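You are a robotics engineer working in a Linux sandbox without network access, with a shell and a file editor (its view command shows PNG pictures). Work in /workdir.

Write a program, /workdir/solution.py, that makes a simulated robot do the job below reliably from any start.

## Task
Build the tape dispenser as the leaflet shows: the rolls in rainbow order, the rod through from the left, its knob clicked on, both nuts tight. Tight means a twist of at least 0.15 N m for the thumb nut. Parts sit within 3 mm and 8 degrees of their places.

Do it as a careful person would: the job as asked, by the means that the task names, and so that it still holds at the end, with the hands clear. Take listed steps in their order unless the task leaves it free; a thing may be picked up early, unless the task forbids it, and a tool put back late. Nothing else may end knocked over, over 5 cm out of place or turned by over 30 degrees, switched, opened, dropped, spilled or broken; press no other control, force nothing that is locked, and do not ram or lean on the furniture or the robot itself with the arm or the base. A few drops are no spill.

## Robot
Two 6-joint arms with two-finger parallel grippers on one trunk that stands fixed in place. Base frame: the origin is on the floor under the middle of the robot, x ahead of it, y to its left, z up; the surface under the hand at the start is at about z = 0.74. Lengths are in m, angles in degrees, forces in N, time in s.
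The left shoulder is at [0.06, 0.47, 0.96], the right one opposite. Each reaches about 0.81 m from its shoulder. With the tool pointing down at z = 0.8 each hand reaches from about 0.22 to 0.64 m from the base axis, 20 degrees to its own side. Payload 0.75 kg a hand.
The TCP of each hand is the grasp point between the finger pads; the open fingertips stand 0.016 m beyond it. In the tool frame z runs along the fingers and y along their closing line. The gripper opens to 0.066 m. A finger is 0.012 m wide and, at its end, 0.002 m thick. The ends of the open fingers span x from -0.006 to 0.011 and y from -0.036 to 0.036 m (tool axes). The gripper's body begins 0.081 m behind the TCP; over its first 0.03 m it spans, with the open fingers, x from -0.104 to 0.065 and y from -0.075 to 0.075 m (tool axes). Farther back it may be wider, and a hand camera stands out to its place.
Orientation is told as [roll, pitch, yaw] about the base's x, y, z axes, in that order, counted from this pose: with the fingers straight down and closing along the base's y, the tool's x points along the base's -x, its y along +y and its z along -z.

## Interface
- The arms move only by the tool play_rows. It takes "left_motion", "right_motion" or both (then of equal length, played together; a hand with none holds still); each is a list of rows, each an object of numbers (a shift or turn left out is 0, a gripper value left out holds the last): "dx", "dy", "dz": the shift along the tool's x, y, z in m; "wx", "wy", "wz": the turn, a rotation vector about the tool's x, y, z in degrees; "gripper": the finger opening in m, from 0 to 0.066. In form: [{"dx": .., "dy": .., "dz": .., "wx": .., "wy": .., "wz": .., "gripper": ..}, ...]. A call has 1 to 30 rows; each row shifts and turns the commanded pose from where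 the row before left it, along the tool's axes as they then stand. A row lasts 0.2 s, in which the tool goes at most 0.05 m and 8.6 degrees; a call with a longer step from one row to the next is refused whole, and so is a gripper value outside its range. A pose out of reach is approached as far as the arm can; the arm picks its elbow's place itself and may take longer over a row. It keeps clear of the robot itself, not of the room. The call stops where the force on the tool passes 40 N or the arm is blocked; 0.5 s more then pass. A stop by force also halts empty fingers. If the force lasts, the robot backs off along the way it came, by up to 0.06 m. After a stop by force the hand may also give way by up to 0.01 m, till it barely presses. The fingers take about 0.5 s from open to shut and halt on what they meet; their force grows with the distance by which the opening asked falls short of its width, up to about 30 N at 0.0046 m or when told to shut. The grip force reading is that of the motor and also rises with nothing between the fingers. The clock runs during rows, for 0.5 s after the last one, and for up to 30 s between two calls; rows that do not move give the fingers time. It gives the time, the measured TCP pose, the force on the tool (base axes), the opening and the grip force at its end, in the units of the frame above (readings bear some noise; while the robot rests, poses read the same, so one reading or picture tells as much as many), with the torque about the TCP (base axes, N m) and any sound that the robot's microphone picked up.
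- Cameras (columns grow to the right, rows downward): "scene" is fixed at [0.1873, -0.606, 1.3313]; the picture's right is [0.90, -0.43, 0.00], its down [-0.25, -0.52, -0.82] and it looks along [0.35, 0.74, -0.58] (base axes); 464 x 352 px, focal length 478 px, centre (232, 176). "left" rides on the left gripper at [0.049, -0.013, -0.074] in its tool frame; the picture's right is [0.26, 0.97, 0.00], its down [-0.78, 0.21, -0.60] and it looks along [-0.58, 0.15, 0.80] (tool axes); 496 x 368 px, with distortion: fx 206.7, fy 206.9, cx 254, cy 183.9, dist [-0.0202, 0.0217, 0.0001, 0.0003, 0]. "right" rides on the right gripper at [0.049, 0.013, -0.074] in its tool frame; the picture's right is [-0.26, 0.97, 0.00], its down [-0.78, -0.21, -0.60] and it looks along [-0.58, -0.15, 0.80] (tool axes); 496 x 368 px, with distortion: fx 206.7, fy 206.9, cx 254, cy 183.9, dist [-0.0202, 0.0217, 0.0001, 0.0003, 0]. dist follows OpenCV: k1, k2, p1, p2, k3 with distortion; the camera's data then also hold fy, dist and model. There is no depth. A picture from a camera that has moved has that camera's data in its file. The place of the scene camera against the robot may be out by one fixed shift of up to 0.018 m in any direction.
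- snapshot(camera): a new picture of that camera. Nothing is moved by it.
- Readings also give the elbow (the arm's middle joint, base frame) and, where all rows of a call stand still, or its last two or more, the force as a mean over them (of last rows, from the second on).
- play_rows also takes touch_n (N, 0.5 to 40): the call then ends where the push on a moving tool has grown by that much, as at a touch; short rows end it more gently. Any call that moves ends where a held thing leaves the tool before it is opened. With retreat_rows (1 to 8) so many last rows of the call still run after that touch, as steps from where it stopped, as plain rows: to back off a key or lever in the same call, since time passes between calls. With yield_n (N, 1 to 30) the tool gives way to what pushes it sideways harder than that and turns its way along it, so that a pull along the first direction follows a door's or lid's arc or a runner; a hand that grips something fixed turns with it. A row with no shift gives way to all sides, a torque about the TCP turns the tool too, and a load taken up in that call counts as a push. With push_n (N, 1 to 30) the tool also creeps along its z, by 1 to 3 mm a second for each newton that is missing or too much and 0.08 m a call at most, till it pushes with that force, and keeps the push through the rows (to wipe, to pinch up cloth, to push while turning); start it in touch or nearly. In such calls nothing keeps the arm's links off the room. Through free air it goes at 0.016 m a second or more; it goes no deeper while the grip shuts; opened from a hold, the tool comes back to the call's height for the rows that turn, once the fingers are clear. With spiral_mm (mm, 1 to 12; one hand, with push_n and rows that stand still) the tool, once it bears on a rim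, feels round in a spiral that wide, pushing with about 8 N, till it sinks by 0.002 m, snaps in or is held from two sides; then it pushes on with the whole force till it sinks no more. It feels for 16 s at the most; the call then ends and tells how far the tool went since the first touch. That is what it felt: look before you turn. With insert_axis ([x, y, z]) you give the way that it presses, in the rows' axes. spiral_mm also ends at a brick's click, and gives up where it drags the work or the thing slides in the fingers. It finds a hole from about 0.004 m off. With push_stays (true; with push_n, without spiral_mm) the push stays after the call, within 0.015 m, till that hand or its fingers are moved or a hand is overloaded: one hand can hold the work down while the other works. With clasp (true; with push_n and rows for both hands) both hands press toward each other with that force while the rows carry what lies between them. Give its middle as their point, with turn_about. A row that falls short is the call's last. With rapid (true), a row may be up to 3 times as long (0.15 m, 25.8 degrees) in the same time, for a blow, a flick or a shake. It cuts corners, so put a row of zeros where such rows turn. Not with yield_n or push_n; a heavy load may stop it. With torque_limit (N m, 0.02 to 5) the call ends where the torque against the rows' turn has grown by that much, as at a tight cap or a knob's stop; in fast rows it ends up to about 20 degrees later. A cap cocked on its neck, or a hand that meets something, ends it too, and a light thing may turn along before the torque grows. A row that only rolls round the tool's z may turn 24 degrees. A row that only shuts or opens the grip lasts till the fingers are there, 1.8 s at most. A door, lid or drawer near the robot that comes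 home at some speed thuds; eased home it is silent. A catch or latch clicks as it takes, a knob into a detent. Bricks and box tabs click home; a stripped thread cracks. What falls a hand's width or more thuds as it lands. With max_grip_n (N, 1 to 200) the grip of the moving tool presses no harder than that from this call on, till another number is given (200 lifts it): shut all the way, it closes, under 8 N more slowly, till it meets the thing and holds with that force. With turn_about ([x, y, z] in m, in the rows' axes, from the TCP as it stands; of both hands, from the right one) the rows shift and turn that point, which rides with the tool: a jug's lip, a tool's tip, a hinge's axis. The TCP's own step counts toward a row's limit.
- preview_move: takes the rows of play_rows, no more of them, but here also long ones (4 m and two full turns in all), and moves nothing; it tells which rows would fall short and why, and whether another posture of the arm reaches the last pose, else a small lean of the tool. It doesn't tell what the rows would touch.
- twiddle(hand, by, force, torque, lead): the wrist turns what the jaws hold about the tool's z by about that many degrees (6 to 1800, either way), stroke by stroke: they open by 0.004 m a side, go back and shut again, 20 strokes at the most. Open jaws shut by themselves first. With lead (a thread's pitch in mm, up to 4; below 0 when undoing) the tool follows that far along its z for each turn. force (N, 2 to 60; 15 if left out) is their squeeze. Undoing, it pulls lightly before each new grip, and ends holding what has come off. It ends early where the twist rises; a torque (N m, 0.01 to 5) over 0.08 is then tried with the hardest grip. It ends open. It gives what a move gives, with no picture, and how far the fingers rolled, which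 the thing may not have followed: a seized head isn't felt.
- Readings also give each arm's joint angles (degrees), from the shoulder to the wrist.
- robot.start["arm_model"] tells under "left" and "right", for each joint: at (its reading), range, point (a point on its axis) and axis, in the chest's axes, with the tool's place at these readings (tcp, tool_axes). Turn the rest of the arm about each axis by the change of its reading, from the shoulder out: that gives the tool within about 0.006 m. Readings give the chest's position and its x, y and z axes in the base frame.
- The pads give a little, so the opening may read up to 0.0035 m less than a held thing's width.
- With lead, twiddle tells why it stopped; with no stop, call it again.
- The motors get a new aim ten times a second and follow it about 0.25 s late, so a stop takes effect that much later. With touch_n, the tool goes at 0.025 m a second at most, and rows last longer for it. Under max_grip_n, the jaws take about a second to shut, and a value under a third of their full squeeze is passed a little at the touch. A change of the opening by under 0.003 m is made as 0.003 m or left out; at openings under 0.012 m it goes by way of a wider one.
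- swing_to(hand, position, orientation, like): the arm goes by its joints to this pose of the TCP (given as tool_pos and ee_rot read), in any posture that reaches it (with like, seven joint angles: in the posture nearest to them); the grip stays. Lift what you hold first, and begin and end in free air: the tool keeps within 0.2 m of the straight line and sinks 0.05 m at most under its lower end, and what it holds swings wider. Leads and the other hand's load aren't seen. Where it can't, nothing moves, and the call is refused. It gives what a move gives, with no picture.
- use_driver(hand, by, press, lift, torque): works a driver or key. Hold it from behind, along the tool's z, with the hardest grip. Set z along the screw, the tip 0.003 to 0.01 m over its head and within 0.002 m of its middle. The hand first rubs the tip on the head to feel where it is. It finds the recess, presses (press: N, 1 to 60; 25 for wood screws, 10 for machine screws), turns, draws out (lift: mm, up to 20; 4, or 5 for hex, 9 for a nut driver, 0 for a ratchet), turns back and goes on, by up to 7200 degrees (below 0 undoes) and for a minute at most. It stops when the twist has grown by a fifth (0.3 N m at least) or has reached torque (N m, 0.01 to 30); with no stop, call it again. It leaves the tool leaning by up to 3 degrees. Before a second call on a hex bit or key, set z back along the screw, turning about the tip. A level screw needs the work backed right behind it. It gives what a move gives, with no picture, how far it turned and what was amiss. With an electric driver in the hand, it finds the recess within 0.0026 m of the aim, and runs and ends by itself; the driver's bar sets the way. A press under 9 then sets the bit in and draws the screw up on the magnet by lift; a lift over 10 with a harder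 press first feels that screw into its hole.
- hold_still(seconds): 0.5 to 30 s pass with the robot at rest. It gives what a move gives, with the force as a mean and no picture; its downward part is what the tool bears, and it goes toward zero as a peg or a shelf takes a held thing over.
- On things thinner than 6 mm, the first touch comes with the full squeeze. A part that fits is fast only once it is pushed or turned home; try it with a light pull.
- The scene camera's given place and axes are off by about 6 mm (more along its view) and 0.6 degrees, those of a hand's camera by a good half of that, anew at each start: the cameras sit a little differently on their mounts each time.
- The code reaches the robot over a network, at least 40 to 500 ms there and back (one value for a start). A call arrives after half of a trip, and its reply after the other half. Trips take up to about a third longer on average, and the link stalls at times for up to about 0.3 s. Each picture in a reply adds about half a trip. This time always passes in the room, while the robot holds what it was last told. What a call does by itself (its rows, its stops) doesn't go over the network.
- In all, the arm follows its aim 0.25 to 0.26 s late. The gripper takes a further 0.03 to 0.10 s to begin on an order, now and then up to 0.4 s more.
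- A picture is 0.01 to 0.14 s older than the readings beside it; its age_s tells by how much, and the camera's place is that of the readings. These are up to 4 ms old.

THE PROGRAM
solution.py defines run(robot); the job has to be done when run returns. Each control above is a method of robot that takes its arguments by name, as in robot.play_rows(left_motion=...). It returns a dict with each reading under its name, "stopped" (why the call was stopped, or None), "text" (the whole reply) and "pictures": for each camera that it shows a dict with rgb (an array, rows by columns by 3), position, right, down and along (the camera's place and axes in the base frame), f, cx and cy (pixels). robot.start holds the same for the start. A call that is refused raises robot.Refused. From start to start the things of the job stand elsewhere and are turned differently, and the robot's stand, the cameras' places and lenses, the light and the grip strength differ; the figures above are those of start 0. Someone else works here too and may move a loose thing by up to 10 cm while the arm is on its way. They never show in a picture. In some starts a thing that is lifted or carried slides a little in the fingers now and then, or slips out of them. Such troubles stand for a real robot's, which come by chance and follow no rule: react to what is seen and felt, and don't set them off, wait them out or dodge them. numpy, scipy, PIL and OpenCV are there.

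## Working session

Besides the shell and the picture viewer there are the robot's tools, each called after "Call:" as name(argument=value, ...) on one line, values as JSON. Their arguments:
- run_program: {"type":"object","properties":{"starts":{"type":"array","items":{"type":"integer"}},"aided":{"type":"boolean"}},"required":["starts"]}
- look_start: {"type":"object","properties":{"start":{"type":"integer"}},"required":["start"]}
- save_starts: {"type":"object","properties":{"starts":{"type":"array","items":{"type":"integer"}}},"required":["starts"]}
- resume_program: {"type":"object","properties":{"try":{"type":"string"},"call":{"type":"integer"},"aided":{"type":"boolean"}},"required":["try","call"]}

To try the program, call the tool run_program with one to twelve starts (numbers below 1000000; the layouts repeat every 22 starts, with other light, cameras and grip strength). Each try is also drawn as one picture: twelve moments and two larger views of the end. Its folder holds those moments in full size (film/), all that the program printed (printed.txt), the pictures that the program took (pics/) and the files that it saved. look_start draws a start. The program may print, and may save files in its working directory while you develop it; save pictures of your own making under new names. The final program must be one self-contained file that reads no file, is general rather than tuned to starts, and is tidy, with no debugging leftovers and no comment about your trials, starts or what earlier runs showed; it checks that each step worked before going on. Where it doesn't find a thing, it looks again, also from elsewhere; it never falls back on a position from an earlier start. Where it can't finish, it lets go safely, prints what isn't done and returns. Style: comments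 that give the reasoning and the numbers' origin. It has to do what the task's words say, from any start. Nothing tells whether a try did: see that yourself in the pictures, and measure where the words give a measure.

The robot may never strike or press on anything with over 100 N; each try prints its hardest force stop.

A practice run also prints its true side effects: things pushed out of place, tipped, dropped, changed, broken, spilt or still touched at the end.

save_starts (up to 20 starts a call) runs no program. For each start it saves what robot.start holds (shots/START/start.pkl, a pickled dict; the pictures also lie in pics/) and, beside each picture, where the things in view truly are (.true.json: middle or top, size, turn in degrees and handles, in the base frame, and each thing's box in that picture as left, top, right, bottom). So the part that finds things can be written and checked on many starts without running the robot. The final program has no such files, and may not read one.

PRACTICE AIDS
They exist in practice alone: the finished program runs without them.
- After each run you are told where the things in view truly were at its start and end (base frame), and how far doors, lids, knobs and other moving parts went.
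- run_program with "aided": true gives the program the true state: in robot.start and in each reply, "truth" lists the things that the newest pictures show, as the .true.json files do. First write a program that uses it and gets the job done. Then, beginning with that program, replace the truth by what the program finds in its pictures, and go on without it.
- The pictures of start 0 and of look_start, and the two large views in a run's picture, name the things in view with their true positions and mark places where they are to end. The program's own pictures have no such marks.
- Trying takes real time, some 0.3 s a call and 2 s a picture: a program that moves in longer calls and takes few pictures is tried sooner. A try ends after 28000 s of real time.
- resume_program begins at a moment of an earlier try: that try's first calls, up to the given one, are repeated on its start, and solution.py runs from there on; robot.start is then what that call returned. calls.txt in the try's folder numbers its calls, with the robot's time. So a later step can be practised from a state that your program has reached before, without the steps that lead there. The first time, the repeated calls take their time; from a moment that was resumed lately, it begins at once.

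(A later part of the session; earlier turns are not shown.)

```bash
cd /workdir && cat src/40_plan*
```

```text
# ---------------------------------------------------------------------------- planning

# The joints' ranges, less a margin. A straighter elbow reads its own friction as a force stop,
# and near a straight wrist the two rolling joints would have to race.
LOWEST = np.array([-60, -70, 38, -150, 10, -168])
HIGHEST = np.array([120, 68.3, 165, 150, 121, 168])
STEEPEST = 58.0  # the hand's body meets the table if the tool leans farther
PLAY = 9 * MM    # the jaws open this much wider than what they are to take
DETOUR = 5.0     # the cost of putting a thing down on the way to take it anew
PARK = np.array([5.0, -25, 120, 0, 80, 0])  # drawn back beside the work, where an arm neither hides nor hinders


def gaps(solids, obstacles, enough):
    """Least distance, up to enough, from each of a stack of placings of some solids to the obstacles."""
    least = np.full(len(solids[0][1]), enough)
    others = [(hull, inv(pose), carry(pose, hull.centre[None])[0]) for shape, pose in obstacles for hull in shape.hulls]
    for shape, poses in solids:
        for hull in shape.hulls:
            centres = carry(poses, hull.centre[None])
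            apart = norm(centres - np.reshape([each[2] for each in others], (-1, 3))) - [each[0].radius for each in others]
            for k in np.flatnonzero(apart.min(0) < hull.radius + enough):
                other, back, _ = others[k]
                near = np.flatnonzero((apart[:, k] < hull.radius + least) & (least > 0))
                near = near[other.parted(hull, back @ poses[near]) < least[near]]
                near = near[hull.parted(other, inv(back @ poses[near])) < least[near]]
                if len(near):
                    least[near] = np.minimum(least[near], other.gap(hull, back @ poses[near]))
    return least


def tilt_of(tools):
    return np.degrees(np.arccos(np.clip(-tools[..., 2, 2], -1, 1)))


def stretch_cost(shoulder, elbow):
    cost = (np.maximum(72 - elbow, 0) / 20) ** 2 + (np.maximum(50 - elbow, 0) / 5) ** 2
    return np.where((elbow < LOWEST[2]) | (shoulder > HIGHEST[1]), UNABLE, cost)


def posture_cost(joints):
    wrist = (np.maximum(30 - joints[..., 4], 0) / 15) ** 2 + (joints[..., 3] / 110) ** 2 + (joints[..., 5] / 250) ** 2
    outside = ((joints < LOWEST) | (joints > HIGHEST)).any(-1)
    return stretch_cost(joints[..., 1], joints[..., 2]) + wrist + UNABLE * outside


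def lean_cost(tools):
    # Jaws that do not close level press the thing on its support, and the lower finger soon meets that.
    return (tilt_of(tools) / 55) ** 2 + (tools[..., 2, 1] / 0.45) ** 2


def holds(kind, pose, taking=False):
    """All tool poses from above that hold a thing lying so, with the number of each one's grasp and a cost for leaning."""
    grasps = GRASPS[kind]
    tools = combine(pose, SYMMETRY[kind], grasps.closings if taking else grasps.poses)
    numbers = np.arange(len(tools)) % len(grasps.poses)
    able = (tilt_of(tools) < STEEPEST) & (np.abs(tools[:, 2, 1]) < 0.6) & (abs(pose[2, 0]) >= 0.75 * grasps.flat[numbers])
    return tools[able], numbers[able], lean_cost(tools[able])


def released(kind, seat):
    """Where a thing is let go: plates slide the last bit, which leaves the fingers room beside the rolls."""
    return mm(z=4 if kind in PLATES else 0.5) @ seat.pose


def least_by(numbers, costs, count):
    """The least cost (last axis) for each number below count."""
    return np.stack([costs[..., numbers == k].min(-1, initial=UNABLE) for k in range(count)], -1)


class Planner:
    """Chooses grasps, ways and places to look from. It moves nothing."""

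    def __init__(self, world):
        self.world = world
        self.arms = world.arms

    def other(self, arm):
        return self.arms[arm is self.arms[0]]

    def standing(self, but=()):
        """Solids of the things that no hand holds, but for some and what rides on them."""
        return [(thing.shape, thing.pose) for thing in self.world.things
                if not {thing, thing.parent} & {*but, *self.arms}]

    def room(self, arm, joints, width, but=(), rival=(), loaded=False):
        """The room around a hand for each row of joints, in mm as they count for a finger, up to 10: to known things, and to clutter.

        The hand's body swings farther and is known less well, so it needs more. The robot itself
        keeps its arms apart, so the rival's solids need the most.
        """
        solids, obstacles = arm.solids(joints, width), self.standing(but) + [(BEAM, EYE)]
        fine = solids[:2] + [(thing.shape, solids[2][1] @ thing.local)
                             for thing in self.world.things if loaded and thing.parent is arm]
        rooms, heights = [gaps(fine, obstacles, 10 * MM), gaps(solids[2:], obstacles, 25 * MM) / 2.5], []
        if rival:
            rooms.append((gaps(fine + solids[2:], rival, 45 * MM) - 15 * MM) / 3)
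        for group, floor, share in ((fine, TABLE - 6 * MM, 1), (solids[2:], TABLE, 0.4)):
            points = np.hstack([carry(poses, hull.points[::3]) for shape, poses in group for hull in shape.hulls])
            rooms.append((points[..., 2].min(1) - floor) * share)
            heights.append((points[..., 2] - self.world.clutter.height(points)).min(1))
        # The clutter's heights are upper bounds, so reaching into them is costly but not ruled out.
        return np.array([np.min(rooms, 0) / MM, np.interp(np.min(heights, 0) / MM, (-40, 0, 12), (1.2, 4, 10))])

    def price(self, arm, tools, widths, costs=0.0, run_up=None, **around):
        """The cost of putting the tool in each pose with its fingers so wide, perhaps after a straight run-up."""
        joints = arm.joints_for(tools)
        passed = [joints] if run_up is None else arm.joints_for(shift(np.outer(np.linspace(0, 1, 5), run_up))[:, None] @ tools)
        costs = costs + posture_cost(np.array(passed)).max(0)
        able = np.flatnonzero(costs < UNABLE)
        if len(able):
            room, over = self.room(arm, joints[able], np.broadcast_to(widths, costs.shape)[able], **around)
            costs[able] += UNABLE * (room < 0.3) + (np.maximum(6 - room, 0) / 2.2) ** 2 + (np.maximum(7 - over, 0) / 1.5) ** 2
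        return costs

    def handling(self, arm, thing, pose, taking, wanted=None, run_up=50 * MM * Z):
        """For each grasp: the cost of the best tool pose for taking a thing that lies so, or for putting it so, and that pose."""
        grasps = GRASPS[thing.kind]
        tools, numbers, costs = holds(thing.kind, pose, taking)
        if wanted is not None:
            costs[~wanted[numbers]] = UNABLE
        costs = self.price(arm, tools, grasps.widths[numbers] + (PLAY if taking else PLAY / 3), costs, run_up, but=[thing])
        best = np.tile(EYE, (len(grasps.poses), 1, 1))
        for row in np.argsort(-costs):
            best[numbers[row]] = tools[row]
        return least_by(numbers, costs, len(grasps.poses)), best

    def rough(self, arm, kind, local, carriers):
        """The same from reach alone, for a thing that rides on each of a stack of level carriers."""
        tools, numbers, costs = holds(kind, local)
        wrists = carry(inv(arm.root) @ carriers, tools[:, :3, 3] - HAND * tools[:, :3, 2])
        costs = costs + stretch_cost(*arm.reach(wrists)[1:])
        # How far the low parts of the hand reach back toward the beam depends on the carrier's heading alone.
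        hand = np.hstack([carry(tools, np.vstack([hull.corners for hull in arm.palm.hulls])),
                          carry(tools, mm(0, (-40, 40), -45)[:, :3, 3])])
        headings, which = np.unique(carriers[:, 0, :3], axis=0, return_inverse=True)
        back = np.where(hand[..., 2:] + carriers[0, 2, 3] < BEAM_Z * MM, hand @ headings.T, np.inf).min(1).T[which]
        costs = costs + UNABLE * (carriers[:, :1, 3] + back < (BEAM_X + 10) * MM)
        return least_by(numbers, costs, len(GRASPS[kind].poses))

    def takes(self, thing):
        """For each arm, the cost and the tool pose of each grasp. After mishaps, chance brings other grasps to the fore."""
        takes = {arm: self.handling(arm, thing, thing.pose, True) for arm in self.arms}
        return {arm: (costs + self.world.random.uniform(0, 2 * max(thing.mishaps - 1, 0), len(costs)), tools)
                for arm, (costs, tools) in takes.items()}

    def puts(self, thing, seat):
        """For each arm that may fill a seat on the base, the cost of doing so with each grasp."""
        puts, run_up = {}, seat.run_up(thing.kind)
        for arm in self.arms:
            puts[arm] = self.handling(arm, thing, released(thing.kind, seat), False, run_up=run_up)[0] + GRASPS[thing.kind].costs
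            if thing.kind == "rod":
                puts[arm] += self.handling(arm, thing, shift(run_up) @ seat.pose, False)[0]
            if thing.kind == "knob":  # the other hand has to back the rod
                rod = self.world.all("rod")[0]
                puts[arm] += self.nudging(self.other(arm), rod, rod.pose).min()
        return puts

    def nudging(self, arm, rod, home, rival=()):
        """The cost of each way to push the rod home from where it lies."""
        tools = home @ NUDGES
        costs = (tilt_of(tools) / 55) ** 2 + UNABLE * (tilt_of(tools) > STEEPEST)
        return self.price(arm, tools, 0, costs, (rod.pose @ mm(-15) - home)[:3, 3], but=[rod], rival=rival)

    def pairing(self, things, seats):
        """Which of some like parts goes to which seat next.

        The hardest pair comes first, while there are still free seats in which to hand it over.
        """
        takes, puts = [self.takes(thing) for thing in things], [self.puts(things[0], seat) for seat in seats]
        costs = np.array([[min(min((take[arm][0] + put[arm]).min() for arm in put),
                               2 * DETOUR + min(take[arm][0].min() for arm in put) + min(each.min() for each in put.values()))
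                           for put in puts] for take in takes])
        row, column = max(zip(*linear_sum_assignment(costs)), key=lambda pair: costs[pair] * (costs[pair] < UNABLE))
        return things[row], seats[column]

    def transfer(self, thing, seat):
        """The next carry of a thing toward its seat.

        Returns the whole cost, the arm, the tool's pose on the thing, its width there, and where to put it.
        That is None if the thing can be taken but not set down squarely.
        """
        grasps, takes, puts = GRASPS[thing.kind], self.takes(thing), self.puts(thing, seat)

        def cheapest(onward, place):
            arm = min(onward, key=lambda arm: (takes[arm][0] + onward[arm]).min())
            costs = takes[arm][0] + onward[arm]
            return costs.min(), arm, takes[arm][1][costs.argmin()], grasps.widths[costs.argmin()], place

        best = cheapest(puts, seat)
        if best[0] < min(take[0].min() for take in takes.values()) + min(put.min() for put in puts.values()) + DETOUR + 1:
            return best
        places, guesses = self.stopovers(thing), []
        for place in places:
            there = {arm: self.rough(arm, thing.kind, place.pose, EYE[None])[0] for arm in self.arms}
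            guesses.append(min((takes[arm][0] + there[arm]).min() for arm in takes)
                           + min((there[arm] + puts[arm]).min() for arm in puts) + DETOUR)
        order = np.argsort(guesses)
        for k in [k for k in order if places[k].carrier][:8] + [k for k in order if not places[k].carrier][:12]:
            if guesses[k] < min(best[0] - 1, UNABLE):
                pose = places[k].pose
                later = min((self.handling(arm, thing, pose, True, puts[arm] < UNABLE)[0] + puts[arm]).min() for arm in puts)
                first = {arm: self.handling(arm, thing, pose, False, takes[arm][0] < UNABLE)[0] + later + DETOUR
                         for arm in takes}
                best = min(best, cheapest(first, places[k]), key=lambda option: option[0])
        return best if best[0] < UNABLE else cheapest(dict.fromkeys(self.arms, min(put.min() for put in puts.values())), None)

    def setting(self, thing, places):
        """The cheapest of some places for a thing as it is held: the cost, the place, and the turn of its symmetry."""
        arm, turns = thing.parent, combine(SYMMETRY[thing.kind])
        tools = combine([released(thing.kind, place) for place in places], inv(thing.local @ turns))
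        costs = self.price(arm, tools, arm.width + PLAY / 3, lean_cost(tools), places[0].run_up(thing.kind), but=[thing])
        return costs.min(), places[costs.argmin() // len(turns)], turns[costs.argmin() % len(turns)]

    def stopovers(self, thing):
        """Where a thing can wait for another grasp: on the mat, where plates and rolls have to lie flat, or those in free seats."""
        thin = thing.kind in PLATES + ["roll"]
        poses = self.free_spots(thing, RESTS[thing.kind][:1 if thin else None], np.arange(0, 360, 360 if thing.kind == "roll" else 20))
        return thin * free_seats(self.world, thing.kind) + [Seat(None, pose) for pose in self.world.random.permutation(poses)[:400]]

    def free_spots(self, thing, rests, yaws, margin=0.025):
        """Poses for a thing on the bare mat, with a margin to everything else."""
        x, y = np.mgrid[0.24:0.62:0.03, -0.3:0.3:0.03].reshape(2, -1)
        poses = combine(shift(np.c_[x, y, 0 * x + TABLE]), turn(Z, yaws), rests)
        outline = np.vstack([hull.points[::4] for hull in thing.shape.hulls[:2]])
        poses = poses[self.world.clutter.distance(carry(poses, outline)).min(1) > margin]
        return poses[gaps([(thing.shape, poses)], self.standing([thing]), margin) >= margin] if len(poses) else poses

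    def detours(self, arm, goal):
        """The joints at the corners of ever wider ways to a goal: straight, over the top, and round by some point."""
        ends, random = np.array([arm.joints, arm.joints_for(goal)]), self.world.random
        for k, height in enumerate([0, 0.09, 0.13, 0.18, 0.24, 0.32, *random.uniform(0.05, 0.2, 40)]):
            over = np.array([arm.pose, goal])
            over[:, 2, 3] = np.maximum(over[:, 2, 3], TABLE + height)
            corners = arm.joints_for(over)
            if k > 5:
                corners = np.insert(corners, 1, random.normal(dot(random.dirichlet((1, 1, 1), 6), np.c_[corners.T, PARK]), 15), 0)
            yield [ends[0], *np.clip(corners, np.minimum(LOWEST, ends.min(0)), np.maximum(HIGHEST, ends.max(0))), ends[1]]

    def route(self, arm, goal):
        """Joints along a way to the goal that keeps clear of everything, as low as it can be; or None."""
        rival, best = self.other(arm).solids(self.other(arm).joints, self.other(arm).width), (np.inf, None)
        for stops in self.detours(arm, goal):
            if len(stops) > 4 and best[0] < 4:
                break
            path = np.vstack([np.linspace(a, b, int(np.abs((b - a) / (1, 1, 1, 3, 3, 5)).max()) + 2)
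                              for a, b in zip(stops, stops[1:])])
            room = self.room(arm, path, arm.width, rival=rival, loaded=True).min(0)
            places = arm.pose_at(path)[:, :3, 3]
            # Near a tight start or goal the way may be as tight as they are.
            need = np.min([room[end] - 1 + norm(places - places[end]) / MM / 8 for end in (0, -1)], 0)
            lack = (np.minimum(need, 9.5) - room).max()
            if lack <= 0:
                return path
            if lack < best[0] and room.min() > min(room[0], room[-1], 4) - 1:
                best = lack, path
        return best[1]

    def viewpoints(self, arm, targets, rival, unlike, across):
        """Tool poses, best first, from which a hand's camera sees the target points.

        They keep clear of the rival's solids, differ from its sight line, and look across the direction that matters most.
        """
        centre, distance = targets.mean(0), 0.15
        ahead = np.degrees(np.arctan2(*(centre - arm.shoulder)[1::-1]))
        tools = combine(shift(centre), turn(Z, ahead + np.array([-35, 0, 35])), turn(Y, (0, -25, -50)), TOOL_DOWN,
                        turn(Z, np.arange(0, 360, 30)))
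        # This sight line passes just beyond the open fingertips, where they hide nothing.
        sight = arm.mount[:3, :3] @ unit(Z - 0.25 * Y)
        reaches = distance * np.array([1, 1.3, 1.8])
        tools = combine(tools, shift(-arm.mount[:3, 3] - np.outer(reaches, sight)))
        joints, eyes = arm.joints_for(tools), (tools @ arm.mount)[:, :3, 3]
        costs = 3 * np.log(norm(eyes - centre) / distance) + np.abs(joints - arm.joints).sum(1) / 400
        costs += 3 * np.maximum(unit(centre - eyes) @ unlike, 0) ** 4 + 4 * (unit(centre - eyes) @ across) ** 2
        near = [thing for thing in self.world.things if norm(thing.pose[:3, 3] - centre) < 12 * MM]
        for target in targets:
            hidden = np.zeros(len(tools), bool)
            for shape, pose in [*rival, *self.standing(near), (BEAM, EYE)]:
                for hull in shape.hulls:
                    hidden |= hull.blocks(carry(inv(pose), target[None])[0], carry(inv(pose), eyes), -1 * MM)
            costs += hidden * 6 / len(targets)
        first = np.argsort(costs + posture_cost(joints))[:120]
        costs = self.price(arm, tools[first], WIDE, costs[first], rival=rival)
        order = np.argsort(costs)
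        return tools[first[order[costs[order] < 12]]]
```

```bash
cd /workdir && cat src/45_find* src/47_station*
```

```text
# ---------------------------------------------------------------------------- finding things

# The air over the table, in cells of 4 mm at some heights (mm).
CELL = 4 * MM
GRID = np.moveaxis(np.mgrid[0.16:0.84:CELL, -0.52:0.52:CELL], 0, -1)
LEVELS = np.array([2, 6, 10, 15, 21, 28, 36, 46, 58, 72, 86, 100])
LEVEL_OF = np.abs(np.arange(101)[:, None] - LEVELS).argmin(1)
HUES = np.exp(1j * np.radians([0, 27, 55, 130, 215, 275]))  # of the rainbow's colours


def cell_of(points):
    cells = np.clip((points[..., :2] - GRID[0, 0]) / CELL + 0.5, 0, np.subtract(GRID.shape[:2], 1)).astype(np.int32)
    return cells[..., 0], cells[..., 1]


def disc(radius):
    return cv2.getStructuringElement(cv2.MORPH_ELLIPSE, (2 * radius + 1,) * 2)


def middle(tints):
    return complex(np.median(np.real(tints)), np.median(np.imag(tints)))


def tops_of(things):
    """The height (mm) of these things over each cell."""
    tops = np.zeros(GRID.shape[:2], np.float32)
    for thing in things:
        for hull in [] if isinstance(thing.parent, Arm) else thing.shape.hulls:
            corners = carry(thing.pose, hull.corners)
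            outline = cv2.convexHull(np.stack(cell_of(corners)[::-1], -1))
            tops = np.maximum(tops, cv2.fillConvexPoly(0 * tops, outline, (corners[:, 2].max() - TABLE) / MM))
    return tops


def mismatch(shape, poses, pictures, samples, cap, plain=None):
    """For each pose: how far its edges lie from like edges in the pictures, as a share of the cap (pixels).

    plain lists for each picture the edge samples that nothing hides, where that is known.
    """
    plain = plain or [np.arange(len(shape.edges))] * len(pictures)
    rows = np.unique(np.concatenate([[0], *plain]))
    rows = np.unique(rows[np.linspace(0, len(rows) - 1, samples).astype(int)])
    # A pose that is hardly seen must not win, so each starts with a few poor samples.
    total, count = np.full(len(poses), 0.3 * len(rows)), np.full(len(poses), 0.4 * len(rows))
    for picture, unhidden in zip(pictures, plain):
        between = inv(picture.pose) @ poses
        shown = np.flatnonzero(picture.inside(picture.pixels(between[:, :3, 3]), -10))
        for near in np.array_split(shown, len(shown) // 1500 + 1):
            turned = np.swapaxes(between[near, :3, :3], 1, 2)
            places, tangents, seen = shape.facing(-dot(turned, between[near, None, :3, 3]), rows)
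            places, tangents = carry(between[near], places), tangents @ turned
            along = tangents[..., :2] * places[..., 2:] - places[..., :2] * tangents[..., 2:]
            bins = np.rint(np.arctan2(along[..., 0], -along[..., 1]) / np.pi * EDGE_BINS).astype(int) % EDGE_BINS
            distance = picture.edge_distance[(bins, *picture.index(picture.pixels(places)))]
            seen &= (distance < 255) & np.isin(rows, unhidden)
            total[near] += (np.minimum(distance / (4 * cap), 1) * seen).sum(1)
            count[near] += seen.sum(1)
    return total / count


def apart(kind, poses, pose):
    """How far (m) each of the poses leaves a thing's corners from where one pose has them, its symmetry aside."""
    corners = np.vstack([hull.corners for hull in SHAPES[kind].hulls])
    return KDTree(carry(pose, corners)).query(carry(poses, corners[::3]))[0].max(-1)


def convincing(thing):
    """The share of edge samples that a true pose finds at least; a wrong one finds up to half by chance.

    A rack is found before its load, which hides many of its edges.
    """
    return 0.52 if thing.kind in CARRIERS[1:] else 0.7


class Clutter:
    """How high the things that are not part of the kit stand, at the most."""

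    def __init__(self, heights):
        self.heights = heights.astype(np.float32)
        self.distances = cv2.distanceTransform((heights == 0).astype(np.uint8), cv2.DIST_L2, 3) * CELL

    def height(self, points):
        heights = self.heights[cell_of(points)]
        return np.where(heights > 0, TABLE + heights * MM, 0)

    def distance(self, points):
        return self.distances[cell_of(points)]


class Search:
    """Finds things anywhere in a set of pictures that were taken while nothing moved."""

    def __init__(self, world, pictures):
        self.world, self.pictures = world, pictures
        self.seen = self.full = None

    def mat_tint(self, arm):
        """The commonest colour that a camera sees on the middle of the table."""
        if arm not in self.world.mat:
            spots = np.insert(GRID[30:110:4, 65:195:4].reshape(-1, 2), 2, TABLE, 1)
            tints = np.concatenate([np.where(picture.hidden, np.nan, picture.tints())[picture.index(picture.project(spots))]
                                    for picture in self.pictures if picture.arm is arm])
            tints = tints[~np.isnan(tints)]
            self.world.mat[arm] = max(tints[::len(tints) // 200 + 1], key=lambda tint: (np.abs(tints - tint) < 0.09).sum())
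        return self.world.mat[arm]

    def background(self, picture):
        """Mask of the bare mat, and of the bare wood of the base and the racks."""
        tints, bright = picture.tints(), picture.rgb.mean(2)
        relative = tints / self.mat_tint(picture.arm)
        mask = (np.abs(relative.real - 1.12) < 0.58) & (np.abs(relative.imag) < 0.22)
        parts = picture.cover([(thing.shape, thing.pose_in(picture)) for thing in self.world.things if thing.kind not in CARRIERS], 1)
        for carrier in self.world.all(*CARRIERS):
            bare = picture.cover([(carrier.shape, carrier.pose)], 0) & ~parts & ~picture.hidden
            if bare.any():
                mask |= bare & (np.abs(tints - middle(tints[bare])) < 0.16) & (bright > 0.55 * np.median(bright[bare]))
        return mask

    def carve(self):
        """A cell is empty if the background shows through it; full is the belief, from 0 to 1, that it is not."""
        seen, empty = np.zeros((2, len(LEVELS), *GRID.shape[:2]), np.float32)
        for picture in self.pictures:
            told = ~picture.hidden & (picture.rgb[..., 2] < 250)
            background = self.background(picture) & told
            for k, level in enumerate(LEVELS):
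                index = picture.index(picture.project(np.insert(GRID, 2, TABLE + level * MM, 2)))
                seen[k] += told[index]
                empty[k] += background[index]
        self.seen = seen[0] >= 2
        self.full = np.clip(1 - 2.5 * empty / (seen + 0.1), 0, 1)
        self.full[:2] = self.full[:3].max(0)  # the sides of metal parts mirror the mat

    def clutter(self):
        """What fills cells and is no known thing."""
        heights = np.r_[0, LEVELS + 4][np.cumprod(self.full > 0.6, 0).sum(0)].astype(np.float32)
        heights[(cv2.dilate(tops_of(self.world.things), disc(2)) > 0) | (heights < 8)] = 0
        heights[GRID[..., 0] < (BEAM_X + 25) * MM] = 0  # the beam hides this strip
        # Specks are dropped; gaps are closed where a spot of the mat's colour has carved into something.
        return Clutter(cv2.morphologyEx(cv2.morphologyEx(heights, cv2.MORPH_OPEN, disc(3)), cv2.MORPH_CLOSE, disc(4)))

    def guesses(self, kind, turns, count, piled, near):
        """The likeliest poses for a thing that lies, turned in one of the given ways, on the table or piled on known things."""
        tops = tops_of(self.world.things)
        unknown = self.full * (LEVELS[:, None, None] > cv2.dilate(tops, disc(1)))
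        # Leaflets and other mats are wider than any thing of the kit; only near a lost thing are they searched.
        allowed = cv2.morphologyEx(unknown[0], cv2.MORPH_OPEN, disc(19 if kind in CARRIERS else 9)) < 0.5
        if near is not None:
            allowed = (allowed | piled) & (norm(GRID - near[:2]) < 0.14)
        wanted = self.seen & allowed & (cv2.morphologyEx(unknown[:8 if piled else 2].max(0), cv2.MORPH_CLOSE, disc(5)) > 0.3)
        stride = 2 if kind in LONG else 1
        cells = np.argwhere(wanted[::stride, ::stride]) * stride
        tops, unknown = np.pad(cv2.erode(tops, disc(1)) * piled, 40), np.pad(unknown * allowed, ((0,), (40,), (40,)))
        strides, shape = np.array([tops.shape[1], 1]), SHAPES[kind]
        some = self.world.random.permutation(len(shape.inset(0)))[:40]
        places, layers, best = ((cells + 40) @ strides)[:, None], np.array([shape.inset(by)[some] for by in (0, 3, -8)]), []
        for turned in turns:
            points = carry(turned, layers)
            under, inside, outside = places + (np.rint(points[..., :2] / CELL).astype(int) @ strides)[:, None]
            rise = (tops.take(under) - points[0, :, 2] / MM).max(1)
            levels = tops.size * LEVEL_OF.take((rise[:, None] + points[1:, None, :, 2] / MM).astype(int), mode="clip")
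            score = (2 * unknown.take(inside + levels[0]) - unknown.take(outside + levels[1])).mean(1)
            keep = np.argsort(-score)[:10 * count // len(turns)]
            best.append((score[keep], shift(np.c_[GRID[tuple(cells[keep].T)], TABLE + rise[keep] * MM]) @ turned))
        scores, poses = (np.concatenate(each) for each in zip(*best))
        # No single spot may take up all guesses: each further one there counts a little less.
        spots = np.rint(poses[:, :2, 3] / 0.03) @ (100, 1)
        order = np.lexsort((-scores, spots))
        scores[order] -= 5 * (np.arange(len(order)) - np.searchsorted(spots[order], spots[order])) / count
        return poses[np.argsort(-scores)[:count]]

    def refine(self, kind, poses, doubt, others, plain=None):
        """The few poses, unlike each other and inside none of the others, that fit best after a random walk downhill."""
        shape = SHAPES[kind]

        def fittest(poses, costs, count):
            poses, chosen = poses[np.argsort(costs)[:30 * count]], []
            for other in others:
                cores = carry(inv(other.pose) @ poses, shape.inset(6)[::3])
                poses = poses[np.min([hull.distance(cores).min(1) for hull in other.shape.hulls], 0) > -1 * MM]
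            while len(poses) and len(chosen) < count:
                chosen.append(poses[0])
                poses = poses[apart(kind, poses, poses[0]) > 7 * MM]
            return np.reshape(chosen, (-1, 4, 4))

        poses = fittest(poses, mismatch(shape, poses, self.pictures, 30, 7, plain), 12)
        for size in np.geomspace(0.9, 0.2, 8):
            steps = self.world.random.normal(size=(len(poses), 24, 6)) @ doubt.T * size
            steps[:, 0] = 0
            tried = poses[:, None] @ screw(steps)
            costs = mismatch(shape, tried.reshape(-1, 4, 4), self.pictures, 80, 2 + 3 * size, plain).reshape(-1, 24)
            poses, costs = tried[np.arange(len(poses)), costs.argmin(1)], costs.min(1)
        return fittest(poses, costs, 3)

    def views_of(self, pose, count):
        """The pictures that show a place largest."""
        spots = carry(pose, np.outer((-0.02, 0, 0.02), X))
        return sorted(self.pictures, key=lambda picture: norm(picture.pose[:3, 3] - spots[1])
                      + picture.hidden[picture.index(picture.project(spots))].mean())[:count]

    def fit(self, thing, pictures, reach=5):
        """Pull a thing onto its edges, helped by what rides on it. Returns the share of samples that found an edge, and their number."""
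        world = self.world
        riders = {rider: rider.local for rider in world.things if rider.parent is thing}
        for rider in riders:
            world.set(rider, rider.pose, RIDING, thing)
        shares, counts = np.transpose(list(world.adjust(pictures, [thing, *riders], reach).values()))
        for rider, local in riders.items():  # most are seen too poorly to be moved for good
            world.set(rider, thing.pose @ local, RIDING, thing)
        return max(shares @ counts / max(counts.sum(), 1), shares[0] * (counts[0] > 60)), counts.sum()

    def accept(self, thing, poses, doubt, parent, least, samples=None, enough=1.0):
        """Take the pose whose share of edges found is most over its least, if any is. Returns the share, or 0."""
        world, saved, best = self.world, self.world.save(), (-0.02, 0, None)
        for pose, needed in zip(poses, np.broadcast_to(least, len(poses))):
            pictures = self.views_of(pose, 20 if thing.kind in CARRIERS else 8)
            world.set(thing, pose, doubt, parent)
            share, count = self.fit(thing, pictures)
            trace_try(thing, pose, share, count)
            if count >= (samples or len(thing.shape.edges)) and share - needed > best[0] + 0.02:
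                best = share - needed, share, world.save()
            world.restore(saved, pictures)
            if best[1] > enough:
                break
        world.restore(best[2] or saved, self.pictures)
        return best[1]

    def seated(self, thing, seat, least, samples=None):
        return self.accept(thing, combine(seat.pose, IN_SEAT.get(thing.kind, EYE)), ANYHOW / 3, seat.carrier, least, samples, 0.8)

    def find(self, thing, near=None):
        """Look in the free seats first, then for the thing lying plainly, then for it leaning on something.

        A lost thing may also hang where it left the hand, or be poorly seen between its neighbours.
        """
        world, kind, least = self.world, thing.kind, convincing(thing)
        seats = sorted(free_seats(world, kind), key=lambda seat: mismatch(thing.shape, seat.pose[None], self.pictures, 200, 4)[0])
        doubt = ON_TABLE if kind in CARRIERS else ANYHOW
        ways = (turns_of(kind), 1000, False), (turns_of(kind, world.random), 12000, True)
        return (any(self.seated(thing, seat, least) for seat in seats[:2])
                or any(self.accept(thing, self.refine(kind, self.guesses(kind, *way, near), doubt, world.things), doubt, None, least)
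                       for way in ways)
                or near is not None and (self.around(thing, thing.pose, doubt / 2, [] if kind in LONG else world.things)
                                         or any(self.seated(thing, seat, least - 0.1) for seat in seats if seat.has(thing, 13, 30))))

    def around(self, thing, pose, doubt, others, rival=0.0, samples=None):
        """Search up to four times as far round a pose as the thing is expected to move.

        The farther off a find is, the more clearly it has to beat the share that a rival fit has reached.
        """
        plain = [self.world.visible(picture, [thing])[0][0] for picture in self.pictures] if samples else None
        leeway = doubt * (1, 0, 1, 0, 1, 0) if isinstance(thing.parent, Arm) else doubt  # a held thing can only slide along the pads
        steps = self.world.random.normal(size=(1500, 6)) @ leeway.T * np.linspace(1, 4, 1500)[:, None]
        poses = self.refine(thing.kind, pose @ screw(steps), leeway, others, plain)
        margins = np.array([min(0.02 + 0.01 * norm((found - pose)[:3, 3]) / MM + 0.01 * skew(thing.kind, found, pose), 0.3) for found in poses])
        return self.accept(thing, poses, doubt, thing.parent, np.maximum(rival + margins, convincing(thing)), samples)

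    def track(self, thing):
        """Follow a thing that may have moved a little. False if it is not there, None if it is out of sight."""
        world, saved, pose, doubt = self.world, self.world.save(), thing.pose, play_of(thing)
        seat = next((seat for seat in seats_on(world.things, thing.kind) if seat.carrier is thing.parent and seat.has(thing, 13, 30)), None)
        if seat and seat.has(thing):  # starting from the seat each time, errors cannot add up
            world.set(thing, seat.pose, doubt / 1.5, seat.carrier)
        else:
            world.loosen(thing, doubt)
        share, count = self.fit(thing, self.views_of(pose, 10), 6)
        trace_track(self, thing, pose, share, count)
        if count >= 12 and share < convincing(thing) + 0.1:
            if seat:
                share = self.seated(thing, seat, share + 0.04, 0.7 * count) or share
            if not thing.fast:
                others = [other for other in world.things if other is not thing and (other.kind == thing.kind or seat and thing.kind == "roll")]
                share = self.around(thing, pose, doubt, others, share, 0.7 * count) or share
            trace_track(self, thing, pose, share, 0)
        if count < 12 or share < min(convincing(thing) - 0.1, 0.55 if thing.parent else 1):
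            world.restore(saved, self.pictures)
            return None if count < 12 or thing.fast else False
        return True

    def take_stock(self):
        """Check each known thing and search for the others: the carriers first, as their bare wood shows up the parts."""
        world, arms_before = self.world, self.world.covariance[:36, :36].copy()
        for group in (world.kit[:len(CARRIERS)], world.kit[len(CARRIERS):]):
            for thing in group:
                if thing in world.things and thing.parent not in world.arms and self.track(thing) is False:
                    world.forget(thing)
            self.carve()
            for near in (False, True):
                for thing in group:
                    if thing not in world.things and not (near and thing.local is EYE):
                        self.find(thing, thing.pose[:3, 3] if near else None)
        # The search has used each picture many times over, so the estimate is made once more from its old doubts.
        for thing in world.things:
            world.set(thing, thing.pose, play_of(thing), thing.parent)
        world.covariance = block_diag(arms_before, *(world.covariance[thing.columns, thing.columns] for thing in world.kit))
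        world.adjust(self.pictures, world.things, 3)
        if len({picture.arm for picture in self.pictures}) > 1:  # one hand alone sees too little of the table
            world.clutter = self.clutter()
        rolls = world.all("roll")
        for roll in rolls:
            if roll.hue is None or roll.parent not in (world.kit[0], *world.arms):  # in these, little of it shows
                roll.hue = self.hue_of(roll)
        hues = np.array([roll.hue for roll in rolls])
        for k, number in zip(*linear_sum_assignment(np.abs(hues[:, None] - HUES) ** 2)):
            rolls[k].number, rolls[k].name = number, RAINBOW[number] + " roll"

    def hue_of(self, roll):
        """The hue of a roll's tape, as a complex number of size 1."""
        normals = turn(X, SPINS)[:, :3, 2] @ roll.pose[:3, :3].T
        spots, tints = roll.pose[:3, 3] + 21 * MM * normals, []
        for picture in self.views_of(roll.pose, 10):
            index = picture.index(picture.project(spots))
            facing = (dot(normals, unit(picture.pose[:3, 3] - spots)) > 0.3) & (normals[:, 2] > normals[:, 2].max() - 0.4)
            tints.extend(picture.tints()[index][facing & ~picture.hidden[index] & ~self.world.screened(picture, spots)])
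        return np.exp(1j * np.angle(middle(tints))) if tints else 0


def turns_of(kind, random=None):
    """A thing's plain ways to lie, at every yaw; with a random source, leaning ones."""
    turns = combine(turn(Z, np.arange(0, 360, 4 if kind in LONG else 10)), RESTS[kind])
    turns[:, :3, 3] = 0
    if random and kind not in CARRIERS:
        leans = random.normal(size=(700, 6)) * spread(0, (8, 8, 2) if kind in LONG else (25, 25, 5))
        return screw(leans) @ turns[random.integers(len(turns), size=len(leans))]
    chosen = []
    while len(turns):
        chosen.append(turns[0])
        turns = turns[angle_between(turns[:, None], combine(turns[0], SYMMETRY[kind])).min(1) > 1]
    return np.array(chosen)
# ---------------------------------------------------------------------------- where to build

NEAREST_STUD = 0.238  # any nearer, and open jaws that turn over it would meet the robot's beam


class Station:
    """Chooses where the base is to stand, and the way to slide it there.

    The rod needs 0.2 m of free run before one end and the knob a hand at the other, so the base
    can seldom stay as it lies. Its poses are a grid of 10 mm and 10 degrees through the present one.
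    """

    STEP = np.array([0.01, 0.01, 10])

    def __init__(self, planner):
        self.planner, self.world, self.arms = planner, planner.world, planner.arms
        self.base = self.world.all("base")[0]
        pose = self.base.pose
        here = np.r_[pose[:2, 3], np.degrees(np.arctan2(pose[1, 0], pose[0, 0]))]
        low, high = (np.rint((np.r_[corner, here[2]] - here) / self.STEP).astype(int) for corner in ((0.24, -0.3), (0.54, 0.16)))
        low, high = np.minimum(low, (0, 0, -24)), np.maximum(high, (0, 0, 24))
        self.numbers = np.arange(np.prod(high - low + 1), dtype=np.int32).reshape(high - low + 1)
        self.places = here + (np.indices(self.numbers.shape).reshape(3, -1).T + low) * self.STEP
        self.start = self.numbers[tuple(-low)]
        others = Clutter(tops_of([thing for thing in self.world.things if self.base not in (thing, thing.parent)]))
        outline = np.unique(self.base.shape.hulls[0].points * (1, 1, 0), axis=0)
        self.room, self.margin = np.zeros((2, len(self.places)))
        for part in np.array_split(self.numbers.ravel(), 40):
            points = carry(self.poses(self.places[part]), outline)
            self.room[part], self.margin[part] = (each.distance(points).min(1) / MM for each in (others, self.world.clutter))
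            self.room[part] = np.minimum(self.room[part], points[..., 0].min(1) / MM - BEAM_X + 15)

    @staticmethod
    def poses(places):
        return shift(np.insert(places[:, :2], 2, TABLE, 1)) @ turn(Z, places[:, 2])

    def ways(self):
        """The cost of sliding the base to each pose, and the pose that comes before it on the way."""
        toll = 1 + (np.maximum(22 - self.room, 0) / 5) ** 2 + (np.maximum(12 - self.margin, 0) / 4) ** 2
        toll[self.room < min(self.room[self.start], 7)] = UNABLE
        for part in np.array_split(np.flatnonzero(toll < UNABLE), 8):
            toll[part] += np.min([self.planner.rough(arm, "base", EYE, self.poses(self.places[part])).min(1) for arm in self.arms], 0)
        links = []
        for step in list(itertools.product((-1, 0, 1), repeat=3))[:13]:
            a, b = (self.numbers[tuple(slice(k * side > 0, -1 if k * side < 0 else None) for k in step)].ravel() for side in (1, -1))
            free = toll[a] + toll[b] < UNABLE
            links.append(((toll[a] + toll[b])[free] / 2 * norm(np.array(step) * (1, 1, 1.5)), a[free], b[free]))
        costs, a, b = (np.concatenate(each) for each in zip(*links))
        return csgraph.dijkstra(csr_matrix((costs, (a, b)), (len(toll),) * 2), False, self.start, True)

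    @cached_property
    def takes(self):
        """The cost of each grasp on each part as it lies now."""
        return {(arm, thing): np.minimum(self.planner.handling(arm, thing, thing.pose, True)[0], 30)
                for arm in self.arms for thing in self.world.things if thing.kind not in CARRIERS}

    def effort(self, bases):
        """A rough cost of all the work with the base in each of these poses."""
        world, planner, takes = self.world, self.planner, self.takes

        def puts(kind, local):
            return {arm: planner.rough(arm, kind, local, bases) + GRASPS[kind].costs for arm in self.arms}

        def fitting(thing, put, detour=DETOUR + 2):
            take = min(takes[arm, thing].min() for arm in self.arms)
            return np.min([np.minimum((takes[arm, thing] + put[arm]).min(1), take + detour + put[arm].min(1)) for arm in put], 0)

        def handover(put):
            return sum(each.min(-1) for each in put.values())

        total = sum(fitting(roll, puts("roll", SEATS["roll", "base"][roll.number])) for roll in world.all("roll"))
        total += sum(fitting(bar, puts("bar", SEATS["bar", "base"][0])) for bar in world.all("bar"))
        for kind in PLATES:
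            plates = sorted(world.all(kind), key=lambda plate: plate.pose[1, 3])
            slots = [puts(kind, local) for local in SEATS[kind, "base"]]
            shared = min((sum(takes[arm, plate].min() for arm in self.arms) for plate in plates), default=UNABLE)
            detour = DETOUR + np.minimum(shared, np.min([handover(slot) for slot in slots], 0))
            total += np.min([sum(fitting(*pair, detour) for pair in zip(plates[::way], slots)) for way in (1, -1)], 0)
        # The rod and the knob are pressed together between the two hands.
        home, out = (puts("rod", SEATS["rod", "base"][0] @ mm(x)) for x in (0, RUN_UP["rod"]))
        knob = puts("knob", SEATS["knob", "base"][0])
        total += np.min([fitting(world.all("rod")[0], {first: 2 * home[first] + out[first]})
                         + fitting(world.all("knob")[0], {second: 2 * knob[second]})
                         for first, second in itertools.permutations(self.arms)], 0)
        for wrists in np.swapaxes(carry(bases, SEATS["nut", "base"][:, :3, 3] + (HAND + FINGERTIP * MM) * Z), 0, 1):
            total += 3 * np.min([stretch_cost(*arm.reach(carry(inv(arm.root), wrists))[1:]) for arm in self.arms], 0)
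            total += (np.maximum(NEAREST_STUD + 0.022 - wrists[:, 0], 0) / 0.007) ** 2
        # The rod passes over the racks, which are empty by then.
        heights = np.maximum(tops_of(world.all("rest", "bar", "knob")), world.clutter.heights)
        run = carry(bases, mm(np.r_[-310:-100:15, 100:150:15], AXIS_Y)[:, :3, 3])
        return total + (np.maximum(40 - Clutter(heights * (heights > 18)).distance(run).min(1) / MM, 0) / 5) ** 2

    def best_way(self, goal=None):
        """Poses along the way to the best place, or to the given one."""
        costs, before = self.ways()
        able = np.flatnonzero(np.isfinite(costs))
        if goal is None:
            able = able[(self.room[able] > 10) & (self.margin[able] > 4)]
            able = np.r_[self.start, self.world.random.permutation(able)[:6000]]
            effort = np.concatenate([self.effort(self.poses(self.places[part])) for part in np.array_split(able, len(able) // 800 + 1)])
            scores = effort + costs[able] / 50 + (np.maximum(25 - self.room[able], 0) / 8) ** 2 + DETOUR * (able != self.start)
            trace("station", self.places[able[scores.argmin()]], "effort", effort[scores.argmin()], "way", costs[able[scores.argmin()]])
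        else:
            poses = self.poses(self.places[able])
            scores = norm(poses[:, :3, 3] - goal[:3, 3]) / MM + angle_between(poses, goal) + costs[able] / 1000
        way = [able[scores.argmin()]]
        while way[0] != self.start:
            way.insert(0, before[way[0]])
        return self.poses(gaussian_filter1d(np.repeat(self.places[[way[0], *way, way[-1]]], 3, 0), 3, 0, mode="nearest"))
```

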